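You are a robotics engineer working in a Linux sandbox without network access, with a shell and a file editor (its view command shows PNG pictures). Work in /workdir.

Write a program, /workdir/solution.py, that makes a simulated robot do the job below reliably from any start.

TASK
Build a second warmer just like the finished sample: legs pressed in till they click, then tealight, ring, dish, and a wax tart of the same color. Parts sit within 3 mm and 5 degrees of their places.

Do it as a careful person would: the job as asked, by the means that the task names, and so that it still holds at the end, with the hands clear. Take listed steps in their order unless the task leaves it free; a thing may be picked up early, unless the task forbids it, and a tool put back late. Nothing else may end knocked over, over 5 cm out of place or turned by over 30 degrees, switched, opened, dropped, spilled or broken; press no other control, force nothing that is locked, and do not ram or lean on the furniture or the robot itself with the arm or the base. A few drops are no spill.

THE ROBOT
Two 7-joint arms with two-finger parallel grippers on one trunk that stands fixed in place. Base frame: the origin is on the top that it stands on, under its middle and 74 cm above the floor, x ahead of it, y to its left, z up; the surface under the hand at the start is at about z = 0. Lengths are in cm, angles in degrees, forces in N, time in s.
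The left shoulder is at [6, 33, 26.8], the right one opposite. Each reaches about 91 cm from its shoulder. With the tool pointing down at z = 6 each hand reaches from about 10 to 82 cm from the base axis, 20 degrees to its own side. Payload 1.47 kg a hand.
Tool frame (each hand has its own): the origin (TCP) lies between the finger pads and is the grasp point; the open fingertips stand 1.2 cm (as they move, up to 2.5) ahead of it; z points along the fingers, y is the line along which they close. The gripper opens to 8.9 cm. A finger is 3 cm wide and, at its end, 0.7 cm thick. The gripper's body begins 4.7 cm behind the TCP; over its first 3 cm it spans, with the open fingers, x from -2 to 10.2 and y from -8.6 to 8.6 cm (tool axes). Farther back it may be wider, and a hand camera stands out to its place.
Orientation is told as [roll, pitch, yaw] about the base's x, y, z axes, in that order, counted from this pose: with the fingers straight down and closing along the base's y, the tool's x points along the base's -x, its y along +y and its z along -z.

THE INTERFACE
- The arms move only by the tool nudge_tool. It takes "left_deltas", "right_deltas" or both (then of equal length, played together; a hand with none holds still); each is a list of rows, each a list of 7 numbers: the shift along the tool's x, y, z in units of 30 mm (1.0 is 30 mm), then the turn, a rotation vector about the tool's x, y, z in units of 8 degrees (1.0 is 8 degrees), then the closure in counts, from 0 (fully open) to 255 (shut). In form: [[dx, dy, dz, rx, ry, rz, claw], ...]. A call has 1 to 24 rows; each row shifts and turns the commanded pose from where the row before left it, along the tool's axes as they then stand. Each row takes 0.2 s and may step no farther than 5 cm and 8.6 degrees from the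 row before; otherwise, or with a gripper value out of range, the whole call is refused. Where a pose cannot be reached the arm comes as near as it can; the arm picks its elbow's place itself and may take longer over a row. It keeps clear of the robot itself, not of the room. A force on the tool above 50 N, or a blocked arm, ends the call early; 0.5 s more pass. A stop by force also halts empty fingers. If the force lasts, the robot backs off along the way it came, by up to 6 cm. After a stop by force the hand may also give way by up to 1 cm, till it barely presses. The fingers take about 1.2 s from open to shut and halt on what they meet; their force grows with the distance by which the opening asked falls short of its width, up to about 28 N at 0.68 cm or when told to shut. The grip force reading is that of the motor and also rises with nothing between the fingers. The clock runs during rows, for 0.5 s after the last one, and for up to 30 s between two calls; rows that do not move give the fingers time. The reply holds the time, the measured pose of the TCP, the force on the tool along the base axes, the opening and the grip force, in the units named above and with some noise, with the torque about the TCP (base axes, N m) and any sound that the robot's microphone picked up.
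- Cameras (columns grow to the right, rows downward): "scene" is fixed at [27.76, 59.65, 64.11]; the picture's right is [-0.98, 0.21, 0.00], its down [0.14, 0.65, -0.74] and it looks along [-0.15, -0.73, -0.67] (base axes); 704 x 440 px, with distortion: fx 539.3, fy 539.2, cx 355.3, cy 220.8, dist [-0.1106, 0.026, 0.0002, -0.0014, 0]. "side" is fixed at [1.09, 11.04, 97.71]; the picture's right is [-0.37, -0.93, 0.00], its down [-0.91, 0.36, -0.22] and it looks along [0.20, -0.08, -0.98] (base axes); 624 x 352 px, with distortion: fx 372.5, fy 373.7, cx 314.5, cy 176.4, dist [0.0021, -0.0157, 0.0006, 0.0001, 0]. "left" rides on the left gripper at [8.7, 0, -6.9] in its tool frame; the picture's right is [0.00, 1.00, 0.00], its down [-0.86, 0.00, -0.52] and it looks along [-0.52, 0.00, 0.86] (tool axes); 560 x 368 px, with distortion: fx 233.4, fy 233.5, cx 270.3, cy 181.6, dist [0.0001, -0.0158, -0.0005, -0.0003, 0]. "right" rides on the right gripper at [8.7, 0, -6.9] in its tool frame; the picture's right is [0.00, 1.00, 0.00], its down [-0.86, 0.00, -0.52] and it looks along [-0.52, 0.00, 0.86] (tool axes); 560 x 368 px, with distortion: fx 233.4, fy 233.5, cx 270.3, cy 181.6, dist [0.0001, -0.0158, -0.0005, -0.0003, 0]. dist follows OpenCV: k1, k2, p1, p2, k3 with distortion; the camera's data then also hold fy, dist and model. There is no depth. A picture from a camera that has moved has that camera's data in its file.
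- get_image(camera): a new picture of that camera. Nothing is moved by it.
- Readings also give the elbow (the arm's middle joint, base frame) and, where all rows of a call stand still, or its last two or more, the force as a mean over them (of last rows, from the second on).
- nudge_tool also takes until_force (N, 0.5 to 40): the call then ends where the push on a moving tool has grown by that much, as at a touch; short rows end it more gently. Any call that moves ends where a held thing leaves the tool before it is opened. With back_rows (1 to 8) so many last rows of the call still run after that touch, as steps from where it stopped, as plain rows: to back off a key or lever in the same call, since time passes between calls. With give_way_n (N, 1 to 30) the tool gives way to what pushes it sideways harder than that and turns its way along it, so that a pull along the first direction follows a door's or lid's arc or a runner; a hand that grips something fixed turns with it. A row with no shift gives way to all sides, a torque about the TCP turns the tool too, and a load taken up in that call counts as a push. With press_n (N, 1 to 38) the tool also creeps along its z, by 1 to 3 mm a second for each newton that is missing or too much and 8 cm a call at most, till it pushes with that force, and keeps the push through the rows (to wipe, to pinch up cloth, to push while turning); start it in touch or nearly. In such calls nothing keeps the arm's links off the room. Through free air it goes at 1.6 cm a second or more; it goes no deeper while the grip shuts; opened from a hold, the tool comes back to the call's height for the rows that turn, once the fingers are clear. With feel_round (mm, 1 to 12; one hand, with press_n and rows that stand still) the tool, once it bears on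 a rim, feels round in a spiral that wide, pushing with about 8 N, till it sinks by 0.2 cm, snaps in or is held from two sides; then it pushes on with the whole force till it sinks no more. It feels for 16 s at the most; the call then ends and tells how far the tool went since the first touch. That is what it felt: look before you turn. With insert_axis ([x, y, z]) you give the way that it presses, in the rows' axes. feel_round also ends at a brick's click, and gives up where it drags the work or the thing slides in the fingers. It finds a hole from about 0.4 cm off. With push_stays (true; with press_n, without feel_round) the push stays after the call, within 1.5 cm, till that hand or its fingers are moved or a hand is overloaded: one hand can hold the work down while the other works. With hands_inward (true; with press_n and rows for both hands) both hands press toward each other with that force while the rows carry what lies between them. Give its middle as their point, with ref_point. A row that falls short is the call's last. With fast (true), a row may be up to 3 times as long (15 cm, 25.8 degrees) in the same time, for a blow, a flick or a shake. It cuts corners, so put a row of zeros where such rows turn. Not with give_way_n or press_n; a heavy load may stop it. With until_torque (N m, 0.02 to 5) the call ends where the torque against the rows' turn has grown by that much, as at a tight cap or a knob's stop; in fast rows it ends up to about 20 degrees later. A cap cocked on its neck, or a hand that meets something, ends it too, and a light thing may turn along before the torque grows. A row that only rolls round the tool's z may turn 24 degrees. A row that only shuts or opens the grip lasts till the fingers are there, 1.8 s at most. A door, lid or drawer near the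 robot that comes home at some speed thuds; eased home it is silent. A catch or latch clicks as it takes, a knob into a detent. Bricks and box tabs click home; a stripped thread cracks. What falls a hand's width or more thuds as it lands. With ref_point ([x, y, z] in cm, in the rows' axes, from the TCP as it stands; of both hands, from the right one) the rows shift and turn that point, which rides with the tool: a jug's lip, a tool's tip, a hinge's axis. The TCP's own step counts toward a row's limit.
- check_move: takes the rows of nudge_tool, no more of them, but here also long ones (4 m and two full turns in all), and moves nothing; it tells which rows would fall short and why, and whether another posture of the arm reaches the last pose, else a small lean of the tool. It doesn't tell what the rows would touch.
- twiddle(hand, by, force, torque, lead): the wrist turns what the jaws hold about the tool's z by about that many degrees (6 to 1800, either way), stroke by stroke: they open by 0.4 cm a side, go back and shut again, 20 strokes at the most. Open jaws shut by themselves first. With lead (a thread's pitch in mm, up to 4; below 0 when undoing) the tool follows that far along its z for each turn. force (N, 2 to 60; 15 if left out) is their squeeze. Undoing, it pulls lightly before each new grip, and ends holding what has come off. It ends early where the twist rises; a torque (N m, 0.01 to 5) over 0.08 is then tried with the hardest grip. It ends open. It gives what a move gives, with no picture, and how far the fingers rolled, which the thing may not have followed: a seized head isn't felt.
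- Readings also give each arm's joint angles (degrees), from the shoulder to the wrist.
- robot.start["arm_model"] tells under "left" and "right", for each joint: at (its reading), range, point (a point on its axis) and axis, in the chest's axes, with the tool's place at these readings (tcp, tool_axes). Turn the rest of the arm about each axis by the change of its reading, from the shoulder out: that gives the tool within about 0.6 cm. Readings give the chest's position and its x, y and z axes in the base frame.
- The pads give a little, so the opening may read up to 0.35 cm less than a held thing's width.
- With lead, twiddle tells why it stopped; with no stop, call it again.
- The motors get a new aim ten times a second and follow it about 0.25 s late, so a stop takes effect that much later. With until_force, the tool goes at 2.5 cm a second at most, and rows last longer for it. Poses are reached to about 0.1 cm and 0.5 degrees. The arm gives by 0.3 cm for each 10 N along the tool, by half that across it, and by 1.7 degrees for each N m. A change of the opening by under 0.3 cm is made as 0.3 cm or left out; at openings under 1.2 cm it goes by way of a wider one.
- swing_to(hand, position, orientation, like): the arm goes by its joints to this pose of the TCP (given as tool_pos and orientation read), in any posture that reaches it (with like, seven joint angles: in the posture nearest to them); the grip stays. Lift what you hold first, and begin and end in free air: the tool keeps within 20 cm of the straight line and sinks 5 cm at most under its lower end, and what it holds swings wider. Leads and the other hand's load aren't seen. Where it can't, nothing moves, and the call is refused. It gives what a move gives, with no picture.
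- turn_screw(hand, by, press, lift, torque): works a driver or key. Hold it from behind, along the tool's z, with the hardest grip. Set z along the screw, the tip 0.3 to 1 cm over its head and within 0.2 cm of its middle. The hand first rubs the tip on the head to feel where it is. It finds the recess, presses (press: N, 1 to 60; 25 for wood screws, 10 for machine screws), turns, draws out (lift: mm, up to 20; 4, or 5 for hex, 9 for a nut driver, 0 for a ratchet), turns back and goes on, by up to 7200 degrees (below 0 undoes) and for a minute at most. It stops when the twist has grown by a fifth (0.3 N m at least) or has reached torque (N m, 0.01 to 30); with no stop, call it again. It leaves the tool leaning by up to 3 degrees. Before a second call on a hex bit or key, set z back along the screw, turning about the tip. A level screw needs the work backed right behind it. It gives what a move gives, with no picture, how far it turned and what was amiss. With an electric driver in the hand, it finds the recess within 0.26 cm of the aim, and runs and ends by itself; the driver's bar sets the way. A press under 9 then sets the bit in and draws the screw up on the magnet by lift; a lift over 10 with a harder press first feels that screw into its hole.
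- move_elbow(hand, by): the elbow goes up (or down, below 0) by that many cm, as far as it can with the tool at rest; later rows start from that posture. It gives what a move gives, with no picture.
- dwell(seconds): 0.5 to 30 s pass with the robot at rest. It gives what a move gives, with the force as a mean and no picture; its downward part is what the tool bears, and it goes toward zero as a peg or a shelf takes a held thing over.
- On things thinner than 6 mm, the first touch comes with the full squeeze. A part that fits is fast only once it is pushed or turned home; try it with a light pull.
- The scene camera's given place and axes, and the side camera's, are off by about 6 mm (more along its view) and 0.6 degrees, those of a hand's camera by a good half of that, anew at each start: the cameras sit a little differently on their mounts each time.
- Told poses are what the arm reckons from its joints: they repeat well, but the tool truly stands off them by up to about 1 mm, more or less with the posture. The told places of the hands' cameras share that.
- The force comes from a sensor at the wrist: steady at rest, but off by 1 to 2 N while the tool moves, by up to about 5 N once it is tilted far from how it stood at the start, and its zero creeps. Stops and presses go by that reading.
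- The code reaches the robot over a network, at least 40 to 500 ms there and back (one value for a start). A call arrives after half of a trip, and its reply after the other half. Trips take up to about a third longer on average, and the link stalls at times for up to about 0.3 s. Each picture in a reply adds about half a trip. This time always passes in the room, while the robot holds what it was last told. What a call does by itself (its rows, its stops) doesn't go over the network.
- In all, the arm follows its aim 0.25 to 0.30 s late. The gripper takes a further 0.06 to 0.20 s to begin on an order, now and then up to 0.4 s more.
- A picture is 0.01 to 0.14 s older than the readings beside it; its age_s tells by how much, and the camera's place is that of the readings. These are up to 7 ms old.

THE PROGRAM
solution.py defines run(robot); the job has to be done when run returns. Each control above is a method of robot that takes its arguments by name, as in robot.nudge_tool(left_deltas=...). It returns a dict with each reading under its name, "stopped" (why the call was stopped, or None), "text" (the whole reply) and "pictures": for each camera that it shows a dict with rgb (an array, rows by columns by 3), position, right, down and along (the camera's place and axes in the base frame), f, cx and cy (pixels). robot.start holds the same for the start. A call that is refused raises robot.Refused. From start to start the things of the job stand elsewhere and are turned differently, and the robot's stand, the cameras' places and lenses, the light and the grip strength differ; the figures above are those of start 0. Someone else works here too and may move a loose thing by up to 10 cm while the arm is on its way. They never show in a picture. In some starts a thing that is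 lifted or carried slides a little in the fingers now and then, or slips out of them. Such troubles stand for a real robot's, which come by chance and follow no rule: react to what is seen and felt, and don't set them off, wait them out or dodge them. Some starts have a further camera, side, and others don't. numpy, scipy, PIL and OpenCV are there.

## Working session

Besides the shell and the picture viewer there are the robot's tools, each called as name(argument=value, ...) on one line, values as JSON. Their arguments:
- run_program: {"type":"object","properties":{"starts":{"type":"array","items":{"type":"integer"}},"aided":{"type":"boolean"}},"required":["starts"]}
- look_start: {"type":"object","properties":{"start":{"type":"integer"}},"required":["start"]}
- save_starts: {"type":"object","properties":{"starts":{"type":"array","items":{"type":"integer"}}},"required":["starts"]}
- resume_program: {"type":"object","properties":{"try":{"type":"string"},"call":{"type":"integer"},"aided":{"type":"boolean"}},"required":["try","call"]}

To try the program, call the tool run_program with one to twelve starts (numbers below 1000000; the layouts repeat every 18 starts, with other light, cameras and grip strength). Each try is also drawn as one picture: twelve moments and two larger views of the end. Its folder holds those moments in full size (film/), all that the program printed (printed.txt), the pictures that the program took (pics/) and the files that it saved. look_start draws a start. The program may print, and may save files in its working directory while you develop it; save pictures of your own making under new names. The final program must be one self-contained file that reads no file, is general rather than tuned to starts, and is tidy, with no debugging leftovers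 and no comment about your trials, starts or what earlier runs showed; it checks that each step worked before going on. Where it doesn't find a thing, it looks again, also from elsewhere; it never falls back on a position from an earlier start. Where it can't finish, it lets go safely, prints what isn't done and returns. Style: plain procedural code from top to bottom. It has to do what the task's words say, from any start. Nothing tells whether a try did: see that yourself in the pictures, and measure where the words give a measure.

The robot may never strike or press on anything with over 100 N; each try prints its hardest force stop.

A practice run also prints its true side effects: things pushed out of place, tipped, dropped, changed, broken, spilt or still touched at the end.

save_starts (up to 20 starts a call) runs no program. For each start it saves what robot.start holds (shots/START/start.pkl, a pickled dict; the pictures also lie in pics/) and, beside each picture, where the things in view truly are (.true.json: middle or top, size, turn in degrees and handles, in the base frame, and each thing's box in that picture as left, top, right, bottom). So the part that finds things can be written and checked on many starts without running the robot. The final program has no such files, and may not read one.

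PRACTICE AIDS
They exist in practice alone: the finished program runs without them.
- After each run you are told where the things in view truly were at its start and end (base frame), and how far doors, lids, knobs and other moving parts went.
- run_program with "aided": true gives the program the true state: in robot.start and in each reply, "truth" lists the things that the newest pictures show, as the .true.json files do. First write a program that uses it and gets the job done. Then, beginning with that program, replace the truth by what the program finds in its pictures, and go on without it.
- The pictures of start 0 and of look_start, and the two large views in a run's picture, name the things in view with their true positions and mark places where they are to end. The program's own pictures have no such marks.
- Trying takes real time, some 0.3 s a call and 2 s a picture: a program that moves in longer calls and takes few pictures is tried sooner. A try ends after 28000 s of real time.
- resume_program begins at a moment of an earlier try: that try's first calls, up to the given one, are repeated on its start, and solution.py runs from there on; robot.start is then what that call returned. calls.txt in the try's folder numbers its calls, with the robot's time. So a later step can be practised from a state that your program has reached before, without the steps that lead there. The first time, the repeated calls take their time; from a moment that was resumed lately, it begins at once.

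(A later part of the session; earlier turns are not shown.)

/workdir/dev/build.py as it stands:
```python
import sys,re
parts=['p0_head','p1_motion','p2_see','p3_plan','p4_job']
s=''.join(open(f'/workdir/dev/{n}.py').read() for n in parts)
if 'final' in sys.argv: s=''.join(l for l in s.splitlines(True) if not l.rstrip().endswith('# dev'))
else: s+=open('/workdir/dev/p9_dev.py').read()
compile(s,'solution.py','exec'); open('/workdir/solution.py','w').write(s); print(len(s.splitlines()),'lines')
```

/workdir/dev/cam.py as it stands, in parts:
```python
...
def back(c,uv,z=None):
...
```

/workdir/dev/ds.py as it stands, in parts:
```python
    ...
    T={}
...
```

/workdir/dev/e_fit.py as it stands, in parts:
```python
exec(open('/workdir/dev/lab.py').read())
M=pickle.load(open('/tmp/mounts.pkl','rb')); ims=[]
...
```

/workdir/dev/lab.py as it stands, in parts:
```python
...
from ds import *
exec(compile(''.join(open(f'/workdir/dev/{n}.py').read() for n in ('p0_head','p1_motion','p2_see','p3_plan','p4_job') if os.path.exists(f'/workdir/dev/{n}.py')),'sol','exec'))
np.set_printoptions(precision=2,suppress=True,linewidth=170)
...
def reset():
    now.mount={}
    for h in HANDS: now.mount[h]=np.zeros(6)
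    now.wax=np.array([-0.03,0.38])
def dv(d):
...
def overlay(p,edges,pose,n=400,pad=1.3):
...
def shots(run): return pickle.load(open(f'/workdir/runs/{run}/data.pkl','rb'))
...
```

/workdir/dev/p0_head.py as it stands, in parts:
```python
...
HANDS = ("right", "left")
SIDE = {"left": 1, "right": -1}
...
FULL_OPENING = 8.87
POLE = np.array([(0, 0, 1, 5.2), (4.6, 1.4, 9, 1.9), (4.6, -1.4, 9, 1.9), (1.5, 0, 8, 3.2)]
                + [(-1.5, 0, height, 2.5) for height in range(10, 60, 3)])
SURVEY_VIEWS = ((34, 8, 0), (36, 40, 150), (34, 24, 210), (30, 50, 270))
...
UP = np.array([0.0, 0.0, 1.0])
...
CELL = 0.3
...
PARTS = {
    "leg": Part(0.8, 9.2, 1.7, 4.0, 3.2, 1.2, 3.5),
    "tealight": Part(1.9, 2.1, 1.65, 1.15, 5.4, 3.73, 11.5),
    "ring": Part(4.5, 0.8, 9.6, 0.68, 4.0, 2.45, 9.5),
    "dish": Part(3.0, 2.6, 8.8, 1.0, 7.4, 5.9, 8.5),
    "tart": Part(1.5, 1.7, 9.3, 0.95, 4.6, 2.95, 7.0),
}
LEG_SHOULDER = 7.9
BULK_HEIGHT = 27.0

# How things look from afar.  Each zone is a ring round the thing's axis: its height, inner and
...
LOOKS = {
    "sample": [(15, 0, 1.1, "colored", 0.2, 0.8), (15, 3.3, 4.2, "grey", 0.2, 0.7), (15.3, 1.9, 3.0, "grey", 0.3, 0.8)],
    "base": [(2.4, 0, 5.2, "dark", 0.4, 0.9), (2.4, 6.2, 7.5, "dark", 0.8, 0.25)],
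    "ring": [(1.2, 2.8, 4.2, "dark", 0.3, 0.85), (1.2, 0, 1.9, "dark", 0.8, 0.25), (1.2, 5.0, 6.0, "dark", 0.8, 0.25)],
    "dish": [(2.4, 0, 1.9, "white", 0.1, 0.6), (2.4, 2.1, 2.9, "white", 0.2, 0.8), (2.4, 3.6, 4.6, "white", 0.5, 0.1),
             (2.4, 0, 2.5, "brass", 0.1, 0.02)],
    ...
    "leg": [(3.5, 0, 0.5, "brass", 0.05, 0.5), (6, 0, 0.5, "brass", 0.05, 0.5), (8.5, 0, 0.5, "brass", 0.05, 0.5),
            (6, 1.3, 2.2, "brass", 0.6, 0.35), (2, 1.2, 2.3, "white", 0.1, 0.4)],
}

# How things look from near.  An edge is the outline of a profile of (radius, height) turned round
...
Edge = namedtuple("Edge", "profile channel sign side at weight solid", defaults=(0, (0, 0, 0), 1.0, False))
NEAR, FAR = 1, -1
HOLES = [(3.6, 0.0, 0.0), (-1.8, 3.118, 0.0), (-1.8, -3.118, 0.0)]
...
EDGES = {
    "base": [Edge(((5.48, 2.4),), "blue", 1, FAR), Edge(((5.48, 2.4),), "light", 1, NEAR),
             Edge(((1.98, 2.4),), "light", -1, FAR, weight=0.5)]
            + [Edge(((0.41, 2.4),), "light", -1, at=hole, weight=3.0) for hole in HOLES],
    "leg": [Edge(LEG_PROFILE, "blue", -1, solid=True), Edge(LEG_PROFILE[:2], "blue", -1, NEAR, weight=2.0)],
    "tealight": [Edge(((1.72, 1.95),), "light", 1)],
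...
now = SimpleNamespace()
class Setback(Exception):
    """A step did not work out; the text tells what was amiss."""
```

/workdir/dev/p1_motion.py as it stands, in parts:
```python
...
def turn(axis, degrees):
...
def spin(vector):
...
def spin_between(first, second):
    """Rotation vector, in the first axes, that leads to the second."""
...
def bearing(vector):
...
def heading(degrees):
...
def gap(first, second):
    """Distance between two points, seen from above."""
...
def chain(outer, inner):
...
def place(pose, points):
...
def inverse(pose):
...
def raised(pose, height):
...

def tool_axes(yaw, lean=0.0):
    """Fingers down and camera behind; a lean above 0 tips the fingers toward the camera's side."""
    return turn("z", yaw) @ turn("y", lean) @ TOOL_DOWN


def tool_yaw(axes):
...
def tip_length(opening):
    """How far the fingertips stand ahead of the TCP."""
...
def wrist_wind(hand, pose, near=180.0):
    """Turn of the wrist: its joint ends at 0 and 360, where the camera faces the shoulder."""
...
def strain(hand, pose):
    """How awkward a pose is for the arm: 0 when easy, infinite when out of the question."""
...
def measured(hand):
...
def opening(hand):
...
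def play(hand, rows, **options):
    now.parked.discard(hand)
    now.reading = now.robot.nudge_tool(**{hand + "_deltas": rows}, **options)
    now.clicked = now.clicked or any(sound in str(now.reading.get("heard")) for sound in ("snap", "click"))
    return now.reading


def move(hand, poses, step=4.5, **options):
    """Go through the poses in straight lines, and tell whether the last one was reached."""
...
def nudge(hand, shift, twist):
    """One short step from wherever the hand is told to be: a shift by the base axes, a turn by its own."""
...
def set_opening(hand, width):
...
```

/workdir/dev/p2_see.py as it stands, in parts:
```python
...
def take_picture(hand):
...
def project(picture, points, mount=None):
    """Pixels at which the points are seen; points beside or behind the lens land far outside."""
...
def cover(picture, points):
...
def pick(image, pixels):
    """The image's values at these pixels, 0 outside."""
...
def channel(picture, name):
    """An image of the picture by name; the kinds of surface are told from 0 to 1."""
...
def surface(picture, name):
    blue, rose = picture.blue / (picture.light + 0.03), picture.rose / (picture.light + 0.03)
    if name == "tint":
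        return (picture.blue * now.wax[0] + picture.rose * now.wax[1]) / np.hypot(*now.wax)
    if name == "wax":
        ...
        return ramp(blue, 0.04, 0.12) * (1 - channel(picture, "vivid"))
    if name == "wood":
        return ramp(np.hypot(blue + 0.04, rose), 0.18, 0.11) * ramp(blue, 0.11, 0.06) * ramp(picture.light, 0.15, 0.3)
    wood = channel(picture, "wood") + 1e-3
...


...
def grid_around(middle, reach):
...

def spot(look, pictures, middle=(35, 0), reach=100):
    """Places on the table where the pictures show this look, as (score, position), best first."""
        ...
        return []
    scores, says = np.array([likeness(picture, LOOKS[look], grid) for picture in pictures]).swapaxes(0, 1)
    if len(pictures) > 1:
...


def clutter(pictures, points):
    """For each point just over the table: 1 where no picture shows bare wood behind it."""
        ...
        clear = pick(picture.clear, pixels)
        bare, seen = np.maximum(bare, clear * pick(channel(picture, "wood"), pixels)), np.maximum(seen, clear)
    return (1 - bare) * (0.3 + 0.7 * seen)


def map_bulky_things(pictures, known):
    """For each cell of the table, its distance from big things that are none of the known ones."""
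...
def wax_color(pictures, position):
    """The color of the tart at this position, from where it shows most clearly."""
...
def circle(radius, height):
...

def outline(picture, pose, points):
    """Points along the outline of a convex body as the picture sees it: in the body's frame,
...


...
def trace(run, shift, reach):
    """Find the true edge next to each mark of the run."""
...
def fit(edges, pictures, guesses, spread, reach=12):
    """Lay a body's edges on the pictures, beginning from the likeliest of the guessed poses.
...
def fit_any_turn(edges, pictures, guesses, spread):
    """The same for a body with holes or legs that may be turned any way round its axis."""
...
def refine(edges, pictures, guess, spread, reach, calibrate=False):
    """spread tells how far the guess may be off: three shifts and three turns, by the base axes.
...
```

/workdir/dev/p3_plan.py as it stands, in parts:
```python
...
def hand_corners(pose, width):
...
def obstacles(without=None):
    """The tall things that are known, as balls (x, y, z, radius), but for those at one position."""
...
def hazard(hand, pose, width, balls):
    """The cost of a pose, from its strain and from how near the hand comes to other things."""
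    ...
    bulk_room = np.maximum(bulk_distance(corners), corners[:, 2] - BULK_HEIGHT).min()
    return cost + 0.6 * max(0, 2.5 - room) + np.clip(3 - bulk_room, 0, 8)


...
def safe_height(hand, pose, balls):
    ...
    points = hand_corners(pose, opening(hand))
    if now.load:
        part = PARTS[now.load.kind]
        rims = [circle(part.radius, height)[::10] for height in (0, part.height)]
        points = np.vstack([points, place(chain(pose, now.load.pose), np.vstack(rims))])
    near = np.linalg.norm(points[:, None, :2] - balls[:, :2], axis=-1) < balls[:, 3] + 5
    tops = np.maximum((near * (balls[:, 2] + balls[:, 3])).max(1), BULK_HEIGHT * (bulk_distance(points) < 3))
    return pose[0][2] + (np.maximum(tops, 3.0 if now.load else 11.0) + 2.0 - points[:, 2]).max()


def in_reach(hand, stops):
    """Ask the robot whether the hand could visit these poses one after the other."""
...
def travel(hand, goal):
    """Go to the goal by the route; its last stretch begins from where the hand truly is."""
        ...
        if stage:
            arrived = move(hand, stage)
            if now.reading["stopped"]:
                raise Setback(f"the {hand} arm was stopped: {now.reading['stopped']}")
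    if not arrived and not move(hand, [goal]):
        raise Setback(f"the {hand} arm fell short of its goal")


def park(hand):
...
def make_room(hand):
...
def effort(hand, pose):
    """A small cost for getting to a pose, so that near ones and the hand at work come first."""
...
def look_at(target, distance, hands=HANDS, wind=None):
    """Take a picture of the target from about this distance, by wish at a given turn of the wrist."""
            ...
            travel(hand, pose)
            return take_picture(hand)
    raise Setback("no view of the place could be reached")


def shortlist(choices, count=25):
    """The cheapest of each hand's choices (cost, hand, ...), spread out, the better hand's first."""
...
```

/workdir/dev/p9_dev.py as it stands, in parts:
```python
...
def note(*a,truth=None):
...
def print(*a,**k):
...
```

View /tmp/o.png

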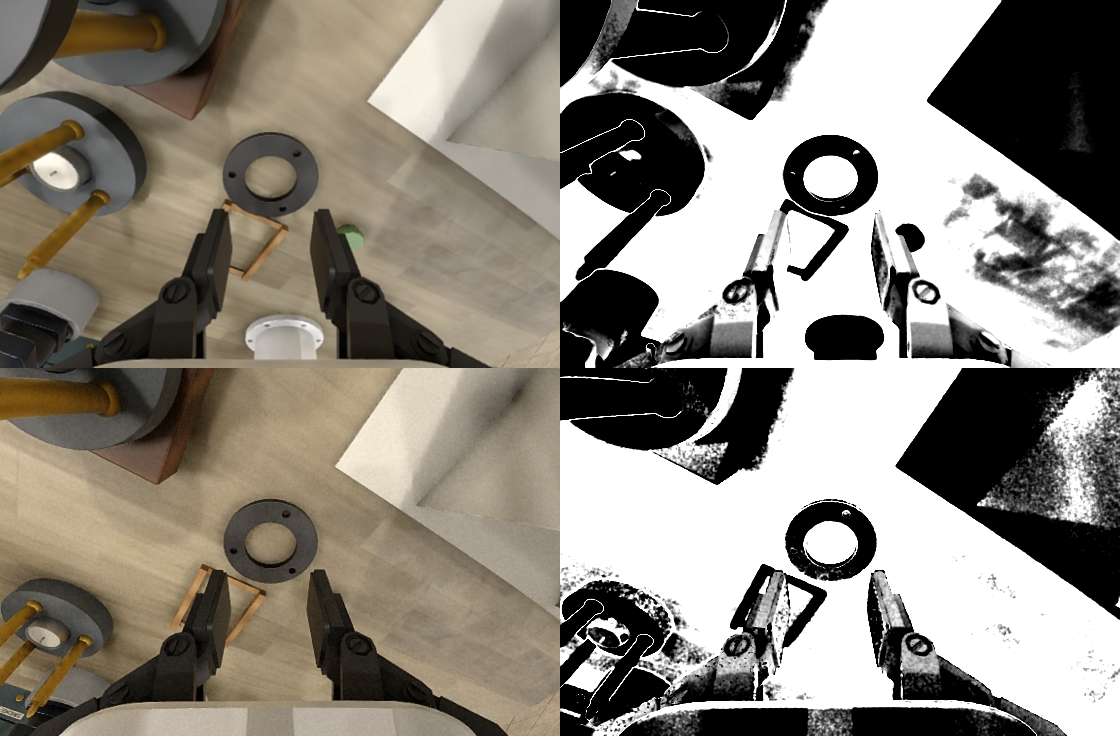

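```bash
cd /workdir; cat > dev/p4_job.py <<'E'


# ---------------------------------------------------------------- finding the things

def survey():
    """Look over the whole table with both hands, each time from other places, and note where things seem to be."""
    shift = (0, 1, -1)[now.surveys % 3]
    now.surveys += 1
    now.overview = []
    for hand in HANDS:
        make_room(hand)
        for x, y, yaw in SURVEY_VIEWS:
            travel(hand, (np.array([x + 3 * shift, (y - 4 * shift) * SIDE[hand], 38.0]), tool_axes((yaw + 12 * shift) * SIDE[hand], 25)))
            now.overview.append(look(hand))
    samples = [position for _, position in spot("sample", now.overview) if not now.filled or gap(position, now.base[0]) > 9]
    if not samples:
        raise Setback("the sample was not found")
    now.sample = samples[0]
    now.wax = wax_color(now.overview, now.sample + 15 * UP) if now.wax is None else now.wax
    if now.wax is None:
        raise Setback("the color of the sample's tart could not be told")
    found = {name: [(score, position) for score, position in spot(name, now.overview) if is_loose(position, name)]
             for name in LOOKS}
    if not found["base"] and not now.base:
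        raise Setback("the base was not found")
    now.standing = [position for score, position in found["leg"] if score > 0.3]
    found["leg"] = sorted(found["leg"] + found["fallen leg"], key=lambda entry: -entry[0])
    now.sightings = {name: [position for _, position in found[name][:4]] for name in LOOKS}
    now.base = now.base or (now.sightings["base"][0], np.eye(3))
    now.bulk = map_bulky_things(now.overview, [now.sample, now.base[0], *now.sightings["base"][:1]])
    note("survey", now.sample, now.wax, "standing", len(now.standing), *[f"{k} {found[k][0][0]:.2f} {found[k][0][1][:2].round()}" for k in found if found[k] and k != "sample"])  # dev


def is_loose(position, name):
    """Whether a thing seen here is on its own, rather than a part of the sample, the robot or the work."""
    in_work = name != "base" and now.filled and gap(position, now.base[0]) < 5
    return gap(position, now.sample) > 6.5 and gap(position, POLE[0]) > 6.5 and not in_work


def moved_edges(edges, offset):
    return [edge._replace(at=tuple(np.add(edge.at, offset))) for edge in edges]


def work_edges():
    """The edges of the warmer as far as it is built, from the bottom up."""
    gone = [HOLES[hole] for hole in now.filled]
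    edges = [edge for edge in EDGES["base"] if edge.at not in gone]
    if "tealight" in now.placed:
        edges = edges[:2] + moved_edges(EDGES["tealight"], PARTS["tealight"].seat * UP)
    for hole in gone:
        edges += moved_edges(EDGES["leg"], hole + PARTS["leg"].seat * UP)
    if "ring" in now.placed:
        edges += [Edge(((4.5, 9.6), (4.5, 10.4)), "blue", 1, FAR, solid=True), Edge(((4.5, 10.4),), "light", 1, NEAR)]
    if "dish" in now.placed:
        edges += moved_edges(EDGES["dish"], PARTS["dish"].seat * UP)
    return edges


def measure_work(picture):
    """Measure the warmer near where it stood before, and tell whether it was there."""
    quality, pose = fit(work_edges(), [picture], [(now.base[0] * [1, 1, 0], now.base[1])], (0.5, 0.5, 0.1, 0, 0, 3))
    note("work", quality, pose[0], bearing(pose[1][:, 0]) % 120, truth="base")  # dev
    now.lost = quality < 0.5
    now.base = now.base if now.lost else pose
    return not now.lost


def find_work():
    """Find the base, with all that is on it, wherever it stands now."""
    hands = [hand for hand in HANDS if not now.load or hand != now.load.hand]
    for attempt in range(4):
        for position in [now.base[0]] + now.sightings["base"][:2] * (attempt > 1):
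            picture = look_at(position + 3 * UP, 26 + 4 * attempt, hands, (None, 90, None, 270)[attempt])
            if measure_work(picture):
                return
            guesses = [guess for _, guess in spot("base", [picture], position, 14) if is_loose(guess, "base")][:2]
            for guess in guesses:
                quality, pose = fit_any_turn(work_edges(), [picture], [(guess, np.eye(3))], (1, 1, 0.3, 0, 0, 10))
                note("find work", quality, pose[0], bearing(pose[1][:, 0]) % 120, truth="base")  # dev
                if quality > 0.55:
                    now.base, now.lost = pose, False
                    return
        if attempt:
            survey()
    raise Setback("the base was not found")


def calibrate(hand):
    """Learn how the camera truly sits on the hand, from the base seen at four turns of the wrist."""
    pictures = [look_at(now.base[0] + 2.4 * UP, distance, [hand], wind)
                for wind, distance in ((50, 17), (135, 24), (225, 17), (310, 24))]
    flat = now.base[0] * [1, 1, 0], now.base[1]
    quality, pose = refine(EDGES["base"], pictures, flat, (1, 1, 0, 0, 0, 10), 22, calibrate=True)
    note("calibrate", hand, quality, now.mount[hand], pose[0], truth="base")  # dev
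    if quality < 0.75:
        now.mount[hand], now.lost = np.zeros(6), True
        raise Setback("the views of the base do not agree")
    now.base = pose
    now.calibrated.add(hand)


def get_ready():
    if not now.base:
        survey()
    if now.lost:
        find_work()
    for hand in HANDS[::-1]:
        if hand not in now.calibrated:
            calibrate(hand)


def is_upright(pose):
    return pose[1][2, 2] > 0.8


def leeway(kind, pose):
    """How freely a loose part's pose may be fitted: most parts stand flat on the table."""
    if kind == "ring" or pose[0][2] > 1.5 or not is_upright(pose):
        return 0.5, 0.5, 0.2, 2, 2, 3
    return 0.5, 0.5, 0, 0, 0, 0


def recognize(kind, picture, near):
    """The pose of a loose part in the picture, within reach of a position, or None."""
    spots = [(score - gap(position, near) / 40, position) for score, position in spot(kind, [picture], near, 13)
             if is_loose(position, kind)]
    for _, position in sorted(spots, key=lambda entry: -entry[0])[:3]:
        if kind == "ring":
            guesses = [(position + height * UP, np.eye(3)) for height in (0, 1)]
            guesses += [(position + 0.6 * UP, spin(0.15 * heading(way))) for way in range(0, 360, 45)]
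            quality, pose = fit_any_turn(EDGES[kind], [picture], guesses, (1, 1, 0.6, 5, 5, 10))
        else:
            guess = position + (1.3 if kind == "leg" else 0) * UP, np.eye(3)
            quality, pose = fit(EDGES[kind], [picture], [guess], (1, 1, 0, 0, 0, 0))
        note("recognize", kind, quality, pose[0], truth=kind)  # dev
        if quality > 0.5 and (kind != "leg" or any(gap(leg, pose[0]) < 1.8 for leg in now.standing)):
            return pose
    return recognize_fallen_leg(picture, near) if kind == "leg" else None


def recognize_fallen_leg(picture, near):
    """The pose of a leg that lies near this position, as told by this picture and one from the other side."""
    for position in [leg * [1, 1, 0] for leg in now.standing] + [place(now.base, HOLES[hole]) for hole in now.filled]:
        cover(picture, cylinder(0.9, 2, 11) + position)
    cover(picture, cylinder(4.5, 5, 14) + now.sample)
    guesses = brass_bars(picture, near)
    quality, pose = fit(EDGES["leg"], [picture], guesses, (1, 1, 0.8, 6, 6, 6)) if guesses else (0, None)
    note("fallen", quality, pose and place(pose, 4.6 * UP), pose and pose[1][:, 2])  # dev
    if quality < 0.4:
        return None
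    other_side = (wrist_wind(picture.hand, picture.tool) + 180) % 360
    second = look_at(place(pose, 4.6 * UP), 20, [picture.hand], other_side)
    quality, pose = fit(EDGES["leg"], [picture, second], [pose], (1, 1, 1.5, 15, 15, 6), 20)
    note("fallen two views", quality, place(pose, 4.6 * UP), pose[1][:, 2])  # dev
    return lying(pose[0], pose[1][:, 2]) if quality > 0.5 else None


def find_part(kind):
    """Look at a loose part from near; where it is gone, look again from farther, then everywhere."""
    for attempt in range(3):
        if attempt:
            survey()
        for position in now.sightings[kind][:1 + attempt]:
            for distance in (22, 34):
                picture = look_at(position + PARTS[kind].height / 2 * UP, distance)
                pose = recognize(kind, picture, position)
                if pose:
                    now.sightings[kind] = [pose[0]] + [other for other in now.sightings[kind] if gap(other, pose[0]) > 2.5]
                    return pose, picture
    raise Setback(f"the {kind} was not found")


# ---------------------------------------------------------------- choosing grips

def held_pose(kind, lean, side=1, twist=0):
    """Where an upright part is to sit in the tool frame.  Its x axis points to the camera's side;
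    the ring is held by its wall, on either side and at a twist from midway between two holes."""
    part, axes = PARTS[kind], tool_axes(180, lean)
    tips = max(part.height - part.depth, 0.12 + 1.6 * abs(np.sin(np.radians(lean)))) * UP
    if kind == "ring":
        tips[1] = 3.25 * side
    elif kind == "leg":
        tips[0] = 1.5 * np.sin(np.radians(lean))
    else:
        tips[0] = 0.6 * np.sign(lean) if lean else 0.45 * (kind != "tart")
    held = inverse((tips - tip_length(part.width) * axes[:, 2], axes))
    return chain(held, (0 * UP, turn("z", 30 * side + twist))) if kind == "ring" else held


def grips(kind, pose):
    """The ways to take a part that is at this pose, as (cost, held pose, tool poses)."""
    if not is_upright(pose):
        for cost, lean in ((0, -35), (0.5, -45), (1, -55), (0, -90), (1, -75), (1, -105)):
            tool = chain(pose, inverse(held_pose(kind, lean)))
            floor = min(pose[0][2], place(pose, PARTS[kind].height * UP)[2], 0.7) - 0.7
            tool = raised(tool, max(0, 0.12 + max(floor, 0) - hand_corners(tool, PARTS[kind].width)[:, 2].min()))
            yield cost, chain(inverse(tool), pose), [tool]
        return
    if kind == "ring":
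        holds = [(abs(twist) / 40, held_pose(kind, 0, side, twist)) for side in (1, -1) for twist in (0, -30, 30)]
    else:
        holds = [(abs(lean) / 8, held_pose(kind, lean)) for lean in (0, 15, -15, 30, -30, 42)]
    for cost, held in holds:
        angles = range(0, 360, 120 if kind == "ring" else 15)
        yield cost, held, [chain((pose[0], pose[1] @ turn("z", angle)), inverse(held)) for angle in angles]


def lean_of(held):
    return float(np.degrees(np.arccos(np.clip(-held[1][2, 2], -1, 1))))


def seats(kind, held):
    """The ways to put a part that is held like this in its place, as (cost, hole, turn on the base)."""
    if lean_of(held) > {"leg": 60, "dish": 20}.get(kind, 8):
        return []
    if kind == "leg":
        return [(0, hole, angle) for hole in range(3) if hole not in now.filled for angle in range(0, 360, 15)]
    if kind == "tart":
        return [(0, None, angle) for angle in range(0, 360, 15)]
    return [(0, None, angle) for angle in (0, 120, 240)] + [(2, None, angle) for angle in (60, 180, 300)] * (kind == "dish")


def seat_pose(kind, hole=None, angle=0):
    offset = PARTS[kind].seat * UP + (0 if hole is None else HOLES[hole])
    return chain(now.base, (offset, turn("z", angle)))


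def backed(pose, distance):
    return pose[0] - distance * pose[1][:, 2], pose[1]


def seat_choices(hand, kind, held):
    """The seats that this hand might reach, as (cost, hand, hole, turn, tool pose)."""
    part, choices = PARTS[kind], []
    balls = obstacles(None if kind == "leg" else now.base[0])
    for cost, hole, angle in seats(kind, held):
        tool = chain(seat_pose(kind, hole, angle), inverse(held))
        cost += hazard(hand, tool, part.width + 1.5, balls) + strain(hand, raised(tool, part.hover))
        choices.append((cost + abs(wrist_wind(hand, tool) - 180) / 200, hand, hole, angle, tool))
    return choices


def spare_places(hand, kind, held):
    """Bare places where this hand could set the part down for a better grip, like seat_choices."""
    balls, choices = obstacles(), []
    takers = [other for other in HANDS if shortlist(seat_choices(other, kind, held_pose(kind, 0)))] or HANDS
    rest = lying(np.array([-4.6, 0, 0.7]), heading(0)) if kind == "leg" else (0 * UP, np.eye(3))
    room = np.vstack([circle(radius, 0.5)[::3] for radius in np.arange(1, max(PARTS[kind].radius, -rest[0][0]) + 4)])
    for x, y in product(range(22, 52, 4), range(-44, 45, 4)):
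        position = np.array([x, y, 0.0])
        distance = gap(position, now.base[0])
        if distance < 13:
            continue
        crowding = 30 * clutter(now.overview, room + position).mean()
        for angle in range(0, 360, 45) if crowding < 3 else ():
            pose = chain((position, turn("z", angle)), rest)
            again = chain(pose, inverse(held_pose(kind, -35))) if kind == "leg" else (position + 4 * UP, tool_axes(180))
            tool = chain(pose, inverse(held))
            cost = crowding + distance / 30 + min(strain(other, again) for other in takers)
            cost += hazard(hand, raised(tool, 0.1), PARTS[kind].gape, balls) + abs(wrist_wind(hand, tool) - 180) / 200
            choices.append((cost, hand, None, angle, tool))
    return choices


def crowding_at(tool, kind, picture):
    """The cost of what lies on the table where the open fingertips would be."""
    gape = PARTS[kind].gape
    tips = place(tool, [(x, side * (gape / 2 + y), tip_length(gape))
                        for x in np.linspace(-1.9, 1.9, 7) for y in (0, 0.5, 1.1) for side in (-1, 1)])
    low = tips[tips[:, 2] < (1.15 if kind == "ring" else 2.7)] * [1, 1, 0] + 0.9 * UP
    if not len(low):
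        return 0.0
    return (24 * clutter([picture] + now.overview, low) + 3 * clutter([picture], low)).sum() / len(tips)


def choose_grip(kind, pose, picture):
    """The best grip that is in reach: one that also leads to the seat, else one to set it down from."""
    gape, balls, choices = PARTS[kind].gape, obstacles(without=pose[0] if is_upright(pose) else None), []
    for (cost, held, tools), hand in product(grips(kind, pose), HANDS):
        onward = min([choice[0] for choice in seat_choices(hand, kind, held)] + [np.inf])
        if kind != "leg" or not is_upright(pose):
            onward = min(onward, 7 - cost / 2)
        for tool in tools if onward < np.inf else ():
            risk = hazard(hand, tool, gape, balls) + hazard(hand, backed(tool, 7.5), gape, balls) / 2
            if risk < np.inf:
                choices.append((cost + onward + risk + crowding_at(tool, kind, picture) + effort(hand, tool), hand, held, tool))
    for _, hand, held, tool in shortlist(choices, 40):
        if in_reach(hand, [backed(tool, 7.5), tool, raised(tool, 4)]):
            note("grip", kind, hand, "cost", _, "yaw", tool_yaw(tool[1]), "lean", np.degrees(np.arccos(-tool[1][2, 2])), "crowd", crowding_at(tool, kind, picture))  # dev
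            return hand, held, tool
    raise Setback(f"no hand can reach the {kind}")


# ---------------------------------------------------------------- handling the parts

def lower(hand, goal, force, slow):
    """Go to the goal, the last part slowly, but stop at a touch.  Gives the way that is left."""
    way = now.aim[hand][0] - goal[0]
    length = np.linalg.norm(way)
    if length < slow + 0.1 or move(hand, [(goal[0] + way * slow / length, goal[1])], 0.6, until_force=force + 1):
        move(hand, [goal], 0.1, until_force=force)
    return float(np.linalg.norm(measured(hand)[0] - goal[0]))


def give_up(hand, tool, text):
    """Note a pose as one that did not work, so that the next try goes another way."""
    now.failures.append((hand, tool))
    raise Setback(text)


def grasp(kind, hand, held, tool):
    """Take the part, after a last look at it, and lift it clear."""
    part, pose = PARTS[kind], chain(tool, held)
    set_opening(hand, part.gape)
    travel(hand, backed(tool, max(7.5, part.hover * (pose[0][2] > 1.5))))
    quality, seen = fit(EDGES[kind], [look(hand)], [pose], leeway(kind, pose))
    note("pregrasp", kind, quality, seen[0], truth=kind)  # dev
    if quality < 0.45:
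        give_up(hand, tool, f"the {kind} is no longer where it was")
    pose = seen if kind == "ring" else (seen[0], pose[1])
    tool = chain(pose, inverse(held))
    move(hand, [backed(tool, 4.5 if kind == "leg" else 2.5)], 2.0, until_force=6)
    if now.reading["stopped"] or lower(hand, tool, 4, 0.6) > 0.3:
        give_up(hand, tool, f"the fingers did not get round the {kind}")
    set_opening(hand, 0)
    if abs(opening(hand) - part.width) > 0.35:
        give_up(hand, tool, f"the fingers did not close on the {kind}")
    now.load = SimpleNamespace(kind=kind, hand=hand, pose=chain(inverse(measured(hand)), pose))
    now.standing = [leg for leg in now.standing if kind != "leg" or gap(leg, pose[0]) > 2]
    now.sightings[kind] = [other for other in now.sightings[kind] if gap(other, pose[0]) > 2.5]
    move(hand, [raised(now.aim[hand], 3.0)], 1.5)
    check_load()


def check_load():
    """Where the load is gone from the fingers, note where to look for it."""
    load = now.load
    if load and opening(load.hand) < PARTS[load.kind].width - 0.6:
        now.load = None
        now.sightings[load.kind].insert(0, measured(load.hand)[0] * [1, 1, 0])
        raise Setback(f"the {load.kind} slipped out of the fingers")


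def carry_to(choices):
    """Carry the load to just over the best of these places that is in reach."""
    hover = PARTS[now.load.kind].hover
    for _, hand, hole, angle, tool in shortlist(choices):
        if in_reach(hand, [raised(tool, hover), tool]):
            travel(hand, raised(tool, hover))
            return hole, angle, tool
    return None


def line_up(hole, angle):
    """Bring the load exactly over its seat, and give the tool's pose for the seated part."""
    hand, kind = now.load.hand, now.load.kind
    for _ in range(3):
        picture = look(hand)
        tool = chain(seat_pose(kind, hole, angle), inverse(now.load.pose))
        if not measure_work(picture):
            give_up(hand, tool, "the warmer is no longer where it was")
        tool = chain(seat_pose(kind, hole, angle), inverse(now.load.pose))
        off = gap(tool[0], picture.tool[0]) + 5 * np.linalg.norm(spin_between(tool[1], picture.tool[1]))
        move(hand, [raised(tool, PARTS[kind].hover)])
        check_load()
        if off < 0.6:
            return tool
    give_up(hand, tool, f"the {kind} could not be lined up")


def let_go(hand, wider):
    """Open the fingers a little, and draw the hand up and away."""
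    now.load = None
    set_opening(hand, min(opening(hand) + wider, FULL_OPENING))
    move(hand, [backed(now.aim[hand], 1.5)], 0.5)
    move(hand, [raised(backed(now.aim[hand], 3.5), 4.0)])


def feed_leg(tool):
    """Lower the leg into its hole; where it meets the rim, try again, and then a little to each side."""
    hand = now.load.hand
    for radius, way in [(0, 0), (0, 0)] + [(radius, way) for radius in (0.13, 0.26) for way in (0, 180, 90, 270)]:
        goal = tool[0] + radius * heading(tool_yaw(tool[1]) + way), tool[1]
        move(hand, [raised(goal, 1.3)], 0.6, until_force=4)
        left = lower(hand, raised(goal, -0.3), 3, 1.6) - 0.3
        note("feed", radius, way, "left", left, "F", now.reading[hand + "_ft_force"], now.clicked)  # dev
        check_load()
        if not now.reading["stopped"]:
            give_up(hand, tool, "the leg met nothing at its hole")
        if left < 0.45 or now.clicked:
            return
        move(hand, [raised(now.aim[hand], 0.8)], 0.4)
    give_up(hand, tool, "the leg did not find its hole")


def press(hand, deepest):
    """Press straight down until there is a click, then ease off.  The arm bends aside under the
    load, so each step steers it back."""
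    start, at_rest = measured(hand), np.array(now.reading[hand + "_ft_force"])
    shift, twist = np.zeros(3), np.zeros(3)
    for _ in range(25):
        (position, axes), force = measured(hand), now.reading[hand + "_ft_force"] - at_rest
        if now.clicked or force[2] > 42 or start[0][2] - position[2] > deepest:
            break
        step = np.r_[(start[0] - position + 0.015 * force)[:2], -0.17]
        swing = 0.7 * spin_between(axes, start[1])
        nudge(hand, step, swing)
        shift, twist = shift + step, twist + swing
    note("press", _, position - start[0], "F", force, now.clicked)  # dev
    nudge(hand, (measured(hand)[0] - start[0]) * UP - shift, -twist)


def press_on_shoulder(hole):
    """Take a leg that stands in its hole by its pin, and press it home with the fingertips."""
    held = (LEG_SHOULDER + 0.45 + tip_length(0.6)) * UP, tool_axes(180)
    choices = []
    for hand, angle in product(HANDS, range(0, 360, 15)):
        tool = chain(seat_pose("leg", hole, angle), inverse(held))
        choices.append((hazard(hand, tool, 3.2, obstacles(without=tool[0])) + effort(hand, tool), hand, angle, tool))
    for _, hand, angle, tool in shortlist(choices):
        if in_reach(hand, [raised(tool, 4.0), raised(tool, -1.5)]):
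            set_opening(hand, 3.2)
            travel(hand, raised(tool, 4.0))
            measure_work(look(hand))
            lower(hand, chain(seat_pose("leg", hole, angle), inverse(held)), 3, 1.0)
            set_opening(hand, 0)
            has_pin = opening(hand) > 0.25
            note("pin", opening(hand))  # dev
            if has_pin:
                press(hand, 1.0)
            let_go(hand, 2.6)
            if not has_pin:
                now.filled.remove(hole)
                now.sightings["leg"].insert(0, now.base[0])
                raise Setback("the leg did not stay in its hole")
            return


def press_leg_in(hole, tool):
    hand, now.clicked = now.load.hand, False
    feed_leg(tool)
    press(hand, 0.45)
    now.filled.append(hole)
    let_go(hand, 2.0)


def set_on_seat(tool):
    """Lower the load until it rests on its seat, and let go.  The fingers do not fit into the dish,
    so the tart is let go where they meet it."""
    hand, kind = now.load.hand, now.load.kind
    goal = raised(tool, max(0, DISH_STOP + tip_length(opening(hand)) - tool[0][2]) * (kind == "tart"))
    move(hand, [raised(tool, max(12.0 - PARTS[kind].seat, 3.0))], 2.0)
    check_load()
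    left = lower(hand, raised(goal, -0.6), 3, 2.2) - 0.6
    note("set", kind, "left", left, "F", now.reading[hand + "_ft_force"], bool(now.reading["stopped"]))  # dev
    check_load()
    if not now.reading["stopped"] or left > 0.5:
        move(hand, [raised(goal, PARTS[kind].hover)], 2.0)
        give_up(hand, tool, f"the {kind} did not come down on its seat")
    move(hand, [raised(now.aim[hand], 0.35 if goal[0][2] > tool[0][2] else 0.05)], 0.2)
    let_go(hand, 0.7)


def set_down():
    """Put the load on a bare place of the table."""
    hand, kind = now.load.hand, now.load.kind
    choice = carry_to(spare_places(hand, kind, now.load.pose))
    if not choice:
        raise Setback(f"there is no place to set the {kind} down")
    pose = chain(choice[2], now.load.pose)
    look(hand)
    tool = chain(pose, inverse(now.load.pose))
    left = lower(hand, raised(tool, -0.2), 3, 1.5)
    note("set down", kind, "left", left, pose[0])  # dev
    check_load()
    if left > 0.7:
        give_up(hand, tool, f"something lies where the {kind} was to be set down")
    now.sightings[kind].insert(0, place(pose, PARTS[kind].height / 2 * UP) * [1, 1, 0])
    let_go(hand, 1.2)


def inspect(kind):
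    """Look at a part on the warmer: gives how well it was seen, its pose, and whether it sits right."""
    picture = look_at(seat_pose(kind)[0] + PARTS[kind].height * UP, 22)
    now.placed.append(kind)
    measure_work(picture)
    now.placed.pop()
    seat = seat_pose(kind)
    guesses = [raised(seat, height) for height in (0, 0.7)]
    quality, pose = fit(EDGES[kind], [picture], guesses, (0.3, 0.3, 0.3, 5, 5, 3 * (kind == "ring")))
    tilt = np.degrees(np.arccos(min(pose[1][2, 2], 1)))
    note("seated", kind, quality, pose[0] - seat[0], tilt, pose[0], truth=kind)  # dev
    return quality, pose, quality > 0.45 and gap(pose[0], seat[0]) < 0.3 and pose[0][2] < seat[0][2] + 0.35 and tilt < 5


def install_leg(count):
    """Go on until this many legs have clicked home."""
    if len(now.filled) < count:
        hole, _, tool = fetch("leg")
        press_leg_in(hole, tool)
    if not now.clicked:
        press_on_shoulder(now.filled[-1])
    if not now.clicked:
        raise Setback("the leg did not click")


def fetch(kind):
    """Bring a part over its seat, by way of the table where one grip will not do."""
    for _ in range(4):
        if now.lost:
            find_work()
        if not now.load:
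            grasp(kind, *choose_grip(kind, *find_part(kind)))
        choice = carry_to(seat_choices(now.load.hand, kind, now.load.pose))
        if choice:
            return choice[0], choice[1], line_up(*choice[:2])
        set_down()
    raise Setback(f"the {kind} could not be brought to the warmer")


def install(kind):
    """Put a part on its seat; where it does not sit right then, take it up again."""
    _, angle, tool = fetch(kind)
    hand, held = now.load.hand, now.load.pose
    set_on_seat(tool)
    for _ in range(2):
        quality, pose, sits = inspect(kind)
        if sits:
            now.placed.append(kind)
            return
        now.failures.append((hand, measured(hand)))
    if quality > 0.45:
        grasp(kind, hand, held, chain((pose[0], seat_pose(kind, None, angle)[1]), inverse(held)))
    else:
        now.sightings[kind].insert(0, now.base[0])
    raise Setback(f"the {kind} did not sit right")


def recover():
    """Come to a state from which the next try can begin."""
    for hand in set(HANDS) - now.parked:
        now.aim[hand] = measured(hand)
        if not now.load or now.load.hand != hand:
            set_opening(hand, max(opening(hand) + 0.8, 3.2))
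        if now.aim[hand][0][2] < 20:
            move(hand, [raised(now.aim[hand], 5.0)], 1.5)


def persist(step, *arguments):
    """Do a step, trying again after each setback, and tell whether it was done."""
    for _ in range(8):
        try:
            check_load()
            step(*arguments)
            return True
        except Setback as setback:
            print(f"Setback: {setback}.")
            recover()
    return False


def tidy_up():
    if now.load:
        set_down()
    for hand in HANDS:
        park(hand)


def run(robot):
    vars(now).update(robot=robot, reading=robot.start, claw=dict.fromkeys(HANDS, 0), parked=set(), calibrated=set(),
                     mount=dict.fromkeys(HANDS, np.zeros(6)), base=None, lost=True, wax=None, surveys=0, failures=[],
                     filled=[], placed=[], load=None, clicked=False)
    now.aim = {hand: measured(hand) for hand in HANDS}
    for hand in HANDS:
        move(hand, [raised(now.aim[hand], max(0, 36 - now.aim[hand][0][2]))])
    steps = [("finding the parts", get_ready)] + [(f"leg {count}", install_leg, count) for count in (1, 2, 3)]
    steps += [(kind, install, kind) for kind in ("tealight", "ring", "dish", "tart")]
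    while steps and persist(*steps[0][1:]):
        steps.pop(0)
    persist(tidy_up)
    print("Not done: " + ", ".join(step[0] for step in steps) + "." if steps else "The warmer is built.")
E
python3 - <<'E'
import re
def sub(p,a,b,n=1):
    s=open(p).read(); assert a in s,(p,a); open(p,'w').write(s.replace(a,b) if n==0 else s.replace(a,b,n))
P0,P1,P2,P3=[f'/workdir/dev/{n}.py' for n in ('p0_head','p1_motion','p2_see','p3_plan')]
sub(P0,"LEG_SHOULDER = 7.9\n","LEG_SHOULDER = 7.9\nDISH_STOP = 11.05\n")
sub(P0,'''(2, 1.2, 2.3, "white", 0.1, 0.4)],
''','''(2, 1.2, 2.3, "white", 0.1, 0.4)],
    "fallen leg": [(0.7, 0, 0.45, "brass", 0.2, 0.7), (0.7, 3, 4, "brass", 0.02, 0.1), (0.7, 1.3, 3.8, "wood", 0.2, 0.6)],
''')
sub(P1,'''def tool_axes(''','''def lying(position, direction):
    """The pose of a part that lies with its axis in this direction and its x axis upward."""
    across = np.cross(direction, UP) / np.hypot(*direction[:2])
    return position, np.array([np.cross(across, direction), across, direction]).T


def tool_axes(''')
sub(P1,'''    now.reading = now.robot.nudge_tool(**{hand + "_deltas": rows}, **options)
''','''    now.reading = now.robot.nudge_tool(**{hand + "_deltas": rows}, **options)
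''')
sub(P2,'''    if name == "wood":
''','''    if name == "bare":
        return cv2.erode(cv2.blur(channel(picture, "wood"), (3, 3)), np.ones((5, 5)))
    if name == "wood":
''')
sub(P2,'''clear * pick(channel(picture, "wood"), pixels))''','''clear * pick(channel(picture, "bare"), pixels))''')
sub(P2,'''def clutter(''','''def brass_bars(picture, middle):
    """Poses for a leg that lies near this place, either way round, from the longest streak of brass."""
    grid = grid_around(middle, 16) + 0.7 * UP
    brass = pick(channel(picture, "brass") * picture.clear, project(picture, grid))
    offsets, bars = np.moveaxis(np.mgrid[-18:19, -18:19] * CELL, 0, -1), []
    for angle in range(0, 180, 5):
        along, across = (np.abs(offsets @ heading(angle + side)[:2]) for side in (0, 90))
        core, flanks = (along < 4.2) & (across < 0.45), (along < 5.4) & (np.abs(across - 1.3) < 0.35)
        score = cv2.filter2D(brass, -1, np.float32(core / core.sum() - flanks / flanks.sum()))
        bars.append((score.max(), angle, grid.reshape(-1, 3)[score.argmax()]))
    score, angle, position = max(bars, key=lambda bar: bar[0])
    return [lying(position - 4.4 * heading(way), heading(way)) for way in (angle, angle + 180) if score > 0.3]


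def clutter(''')
sub(P2,'''def outline(''','''def cylinder(radius, bottom, top):
    return np.vstack([circle(radius, bottom), circle(radius, top)])


def outline(''')
sub(P2,"def spot(look, pictures","def spot(name, pictures"); sub(P2,"LOOKS[look]","LOOKS[name]")
open(P2,'a').write('''

def look(hand):
    """Take a picture.  Where the hand holds a part, see how that sits by now, and blank it out."""
    picture, load = take_picture(hand), now.load
    if load and load.hand == hand:
        part, expected = PARTS[load.kind], chain(picture.tool, load.pose)
        guesses = [raised(expected, -slide) for slide in (0, 0.4, 0.8, 1.2)]
        spread = {"leg": (0.07, 0.07, 0.4, 1, 1, 0), "ring": (0.3, 0.3, 0.3, 3, 3, 4)}.get(load.kind, (0.05, 0.05, 0.4, 0, 0, 0))
        quality, pose = fit(EDGES[load.kind], [picture], guesses, spread, 4)
        note("load", load.kind, quality, pose[0] - expected[0], "in tool", chain(inverse(picture.tool), pose)[0], pose[0], truth=load.kind)  # dev
        if quality > 0.4:
            load.pose = chain(inverse(picture.tool), pose)
        cover(picture, place(pose, cylinder(part.radius + 0.2, 0, part.height)))
    return picture
''')
sub(P3,'''    return cost + 0.6 * max(0, 2.5 - room)''','''    for other, failed in now.failures:
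        if other == hand and np.linalg.norm(failed[0] - pose[0]) < 5:
            cost += 3 * (np.trace(failed[1].T @ pose[1]) > 2.6)
    return cost + 0.6 * max(0, 2.5 - room)''')
sub(P3,'''    if now.load:
        part = PARTS[now.load.kind]
        rims = [circle(part.radius, height)[::10] for height in (0, part.height)]
        points = np.vstack([points, place(chain(pose, now.load.pose), np.vstack(rims))])
''','''    loaded = now.load and now.load.hand == hand
    if loaded:
        part = PARTS[now.load.kind]
        points = np.vstack([points, place(chain(pose, now.load.pose), cylinder(part.radius, 0, part.height)[::10])])
''')
sub(P3,"3.0 if now.load else 11.0","3.0 if loaded else 11.0")
sub(P3,'''            arrived = move(hand, stage)
            if now.reading["stopped"]:
                raise Setback(f"the {hand} arm was stopped: {now.reading['stopped']}")
    if not arrived and not move(hand, [goal]):
        raise Setback(f"the {hand} arm fell short of its goal")
''','''            arrived = move(hand, stage)
            check_load()
            if now.reading["stopped"]:
                give_up(hand, goal, f"the {hand} arm was stopped")
    if not arrived and not move(hand, [goal]):
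        give_up(hand, goal, f"the {hand} arm fell short of its goal")
''')
sub(P3,"return take_picture(hand)","return look(hand)")
sub('/workdir/dev/lab.py',"    now.mount={}\n","    now.mount={}; now.failures=[]; now.load=None\n")
open('/workdir/dev/lab.py','a').write("def note(*a,truth=None): pass\n")
E
cat > /tmp/a.py <<'E'
import sys; sys.path.insert(0,'/workdir/dev')
from lab import *
D=shots('014_start5')
for i,d in enumerate(D):
    tr=[t for t in (d.get('truth') or []) if t['name']=='brass leg' and t['tilt']>45]
    if not tr: continue
    p=dv(d); t=tr[0]; g=brass_bars(p,t['centre'])
    if not g: print(i,'none'); continue
    qs=[fit(EDGES['leg'],[p],[x],(1,1,.8,6,6,6)) for x in g]
    print(i,d.get('tag'),t['centre'],t['tilt'],[ (round(q,2),place(ps,4.6*UP),ps[1][:,2]) for q,ps in qs], spot('fallen leg',[p],t['centre'],10)[:1])
    q,ps=max(qs,key=lambda r:r[0]); cv2.imwrite(f'/tmp/o.png',overlay(p,EDGES['leg'],ps))
E
python3 /tmp/a.py; python3 dev/build.py
```

```text
3 pre:brass leg [44.6, -35.7, 0.7] 92 [(0.58, array([ 44.96, -35.65,  -0.03]), array([ 0.87,  0.49, -0.06])), (0.7, array([ 44.31, -35.97,   0.06]), array([-0.79, -0.61, -0.05]))] [(np.float64(0.4325132202149059), array([ 46.6, -32.8,   0. ]))]
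4 grip:brass leg [44.6, -35.7, 0.7] 92 [(0.33, array([ 27.36, -20.82,   0.15]), array([-0.  ,  1.  , -0.01])), (0.1, array([ 28.78, -21.77,   0.96]), array([ 0.04, -1.  , -0.02]))] []
5 lift:brass leg [44.6, -35.7, 0.7] 92 [(0.56, array([ 44.98, -35.5 ,   0.1 ]), array([ 0.87,  0.49, -0.06])), (0.67, array([ 44.36, -35.72,   0.22]), array([-0.82, -0.57, -0.01]))] [(np.float64(0.4344658699277758), array([ 46.6, -32.8,   0. ]))]
6 over:brass leg [44.6, -35.7, 0.7] 92 [(0.6, array([ 45.  , -35.58,  -0.41]), array([ 0.83,  0.55, -0.08])), (0.78, array([ 44.38, -35.96,  -0.3 ]), array([-0.78, -0.61, -0.15]))] [(np.float64(0.8188544853010116), array([ 44.5, -35.5,   0. ]))]
7 back:brass leg [44.6, -35.7, 0.7] 92 [(0.59, array([ 45.11, -35.81,  -0.12]), array([ 0.88,  0.48, -0.06])), (0.69, array([ 44.41, -35.9 ,   0.1 ]), array([-0.81, -0.58, -0.02]))] [(np.float64(0.4320040832243509), array([ 46.6, -32.8,   0. ]))]
8 pre:tall tealight [44.6, -35.7, 0.7] 92 [(0.36, array([ 39.93, -24.04,   0.01]), array([-0.48,  0.87, -0.09])), (0.5, array([ 40.34, -25.05,   0.69]), array([ 0.59, -0.81, -0.06]))] [(np.float64(0.0957361600990031), array([ 45.7, -32.2,   0. ]))]
9 grip:tall tealight [44.6, -35.7, 0.7] 92 [(0.35, array([ 36.73, -20.2 ,   0.24]), array([-0.54,  0.84, -0.11])), (0.42, array([ 37.03, -20.85,   1.04]), array([ 0.48, -0.88,  0.01]))] []
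10 lift:tall tealight [44.6, -35.7, 0.7] 92 [(0.33, array([ 39.87, -23.97,  -0.02]), array([-0.47,  0.87, -0.12])), (0.46, array([ 40.4 , -25.12,   0.66]), array([ 0.59, -0.8 , -0.1 ]))] [(np.float64(0.09873735370122183), array([ 45.7, -32.2,   0. ]))]
11 over:tall tealight [44.6, -35.7, 0.7] 92 [(0.6, array([ 44.95, -35.39,   0.37]), array([ 0.82,  0.57, -0.03])), (0.78, array([ 44.46, -36.24,  -0.5 ]), array([-0.78, -0.62, -0.13]))] [(np.float64(0.7934719036205284), array([ 44.2, -35.5,   0. ]))]
12 back:tall tealight [44.6, -35.7, 0.7] 92 [(0.35, array([ 39.83, -23.95,  -0.11]), array([-0.48,  0.87, -0.11])), (0.55, array([ 40.33, -25.  ,   0.61]), array([ 0.59, -0.81, -0.07]))] [(np.float64(0.09738466959310013), array([ 45.7, -32.2,   0. ]))]
13 pre:warmer ring [44.6, -35.7, 0.7] 92 [(0.73, array([ 45.56, -34.75,   0.49]), array([ 0.64,  0.76, -0.1 ])), (0.72, array([ 45.03, -35.49,   0.61]), array([-0.67, -0.74,  0.05]))] [(np.float64(0.22005714138471205), array([ 47.8, -33.4,   0. ]))]
14 none
15 lift:warmer ring [44.6, -35.7, 0.7] 92 [(0.61, array([ 45.56, -35.16,   0.66]), array([ 0.73,  0.68, -0.04])), (0.71, array([ 44.98, -35.48,   0.61]), array([-0.7 , -0.71,  0.03]))] [(np.float64(0.2222703241390492), array([ 47.5, -33.4,   0. ]))]
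16 over:warmer ring [44.6, -35.7, 0.7] 92 [(0.5, array([ 45.15, -35.17,   0.88]), array([0.81, 0.59, 0.02])), (0.62, array([ 44.67, -35.53,   0.56]), array([-0.81, -0.59,  0.02]))] [(np.float64(0.7391770871687359), array([ 44.2, -35.8,   0. ]))]
17 back:warmer ring [44.6, -35.7, 0.7] 92 [(0.63, array([ 45.59, -35.42,   0.75]), array([ 0.74,  0.67, -0.03])), (0.72, array([ 44.95, -35.47,   0.59]), array([-0.71, -0.71,  0.03]))] [(np.float64(0.21620593265090493), array([ 47.5, -33.4,   0. ]))]
18 pre:warmer dish [44.6, -35.7, 0.7] 92 [(0.52, array([ 45.35, -35.37,   0.8 ]), array([ 0.79,  0.61, -0.01])), (0.82, array([ 44.81, -35.66,   0.68]), array([-0.77, -0.64,  0.03]))] [(np.float64(0.6739599660213808), array([ 44.5, -36.1,   0. ]))]
19 grip:warmer dish [44.6, -35.7, 0.7] 92 [(0.5, array([ 45.3 , -35.36,   0.59]), array([0.8 , 0.6 , 0.01])), (0.78, array([ 44.7 , -35.56,   0.48]), array([-0.78, -0.62, -0.01]))] [(np.float64(0.09281815628818361), array([ 44.8, -37. ,   0. ]))]
20 lift:warmer dish [44.6, -35.7, 0.7] 92 [(0.47, array([ 45.36, -35.41,   0.89]), array([0.79, 0.61, 0.01])), (0.83, array([ 44.79, -35.66,   0.71]), array([-0.78, -0.63,  0.03]))] [(np.float64(0.6759685479334074), array([ 44.5, -36.1,   0. ]))]
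21 over:warmer dish [44.6, -35.7, 0.7] 92 [(0.38, array([ 45.11, -35.2 ,   0.76]), array([0.8 , 0.59, 0.02])), (0.58, array([ 44.63, -35.56,   0.49]), array([-0.81, -0.59,  0.02]))] [(np.float64(0.7378321825974655), array([ 44.2, -35.8,   0. ]))]
22 back:warmer dish [44.6, -35.7, 0.7] 92 [(0.48, array([ 45.33, -35.46,   0.86]), array([0.8 , 0.61, 0.  ])), (0.85, array([ 44.78, -35.72,   0.7 ]), array([-0.77, -0.63,  0.03]))] [(np.float64(0.6726786915584586), array([ 44.5, -36.1,   0. ]))]
1374 lines
```

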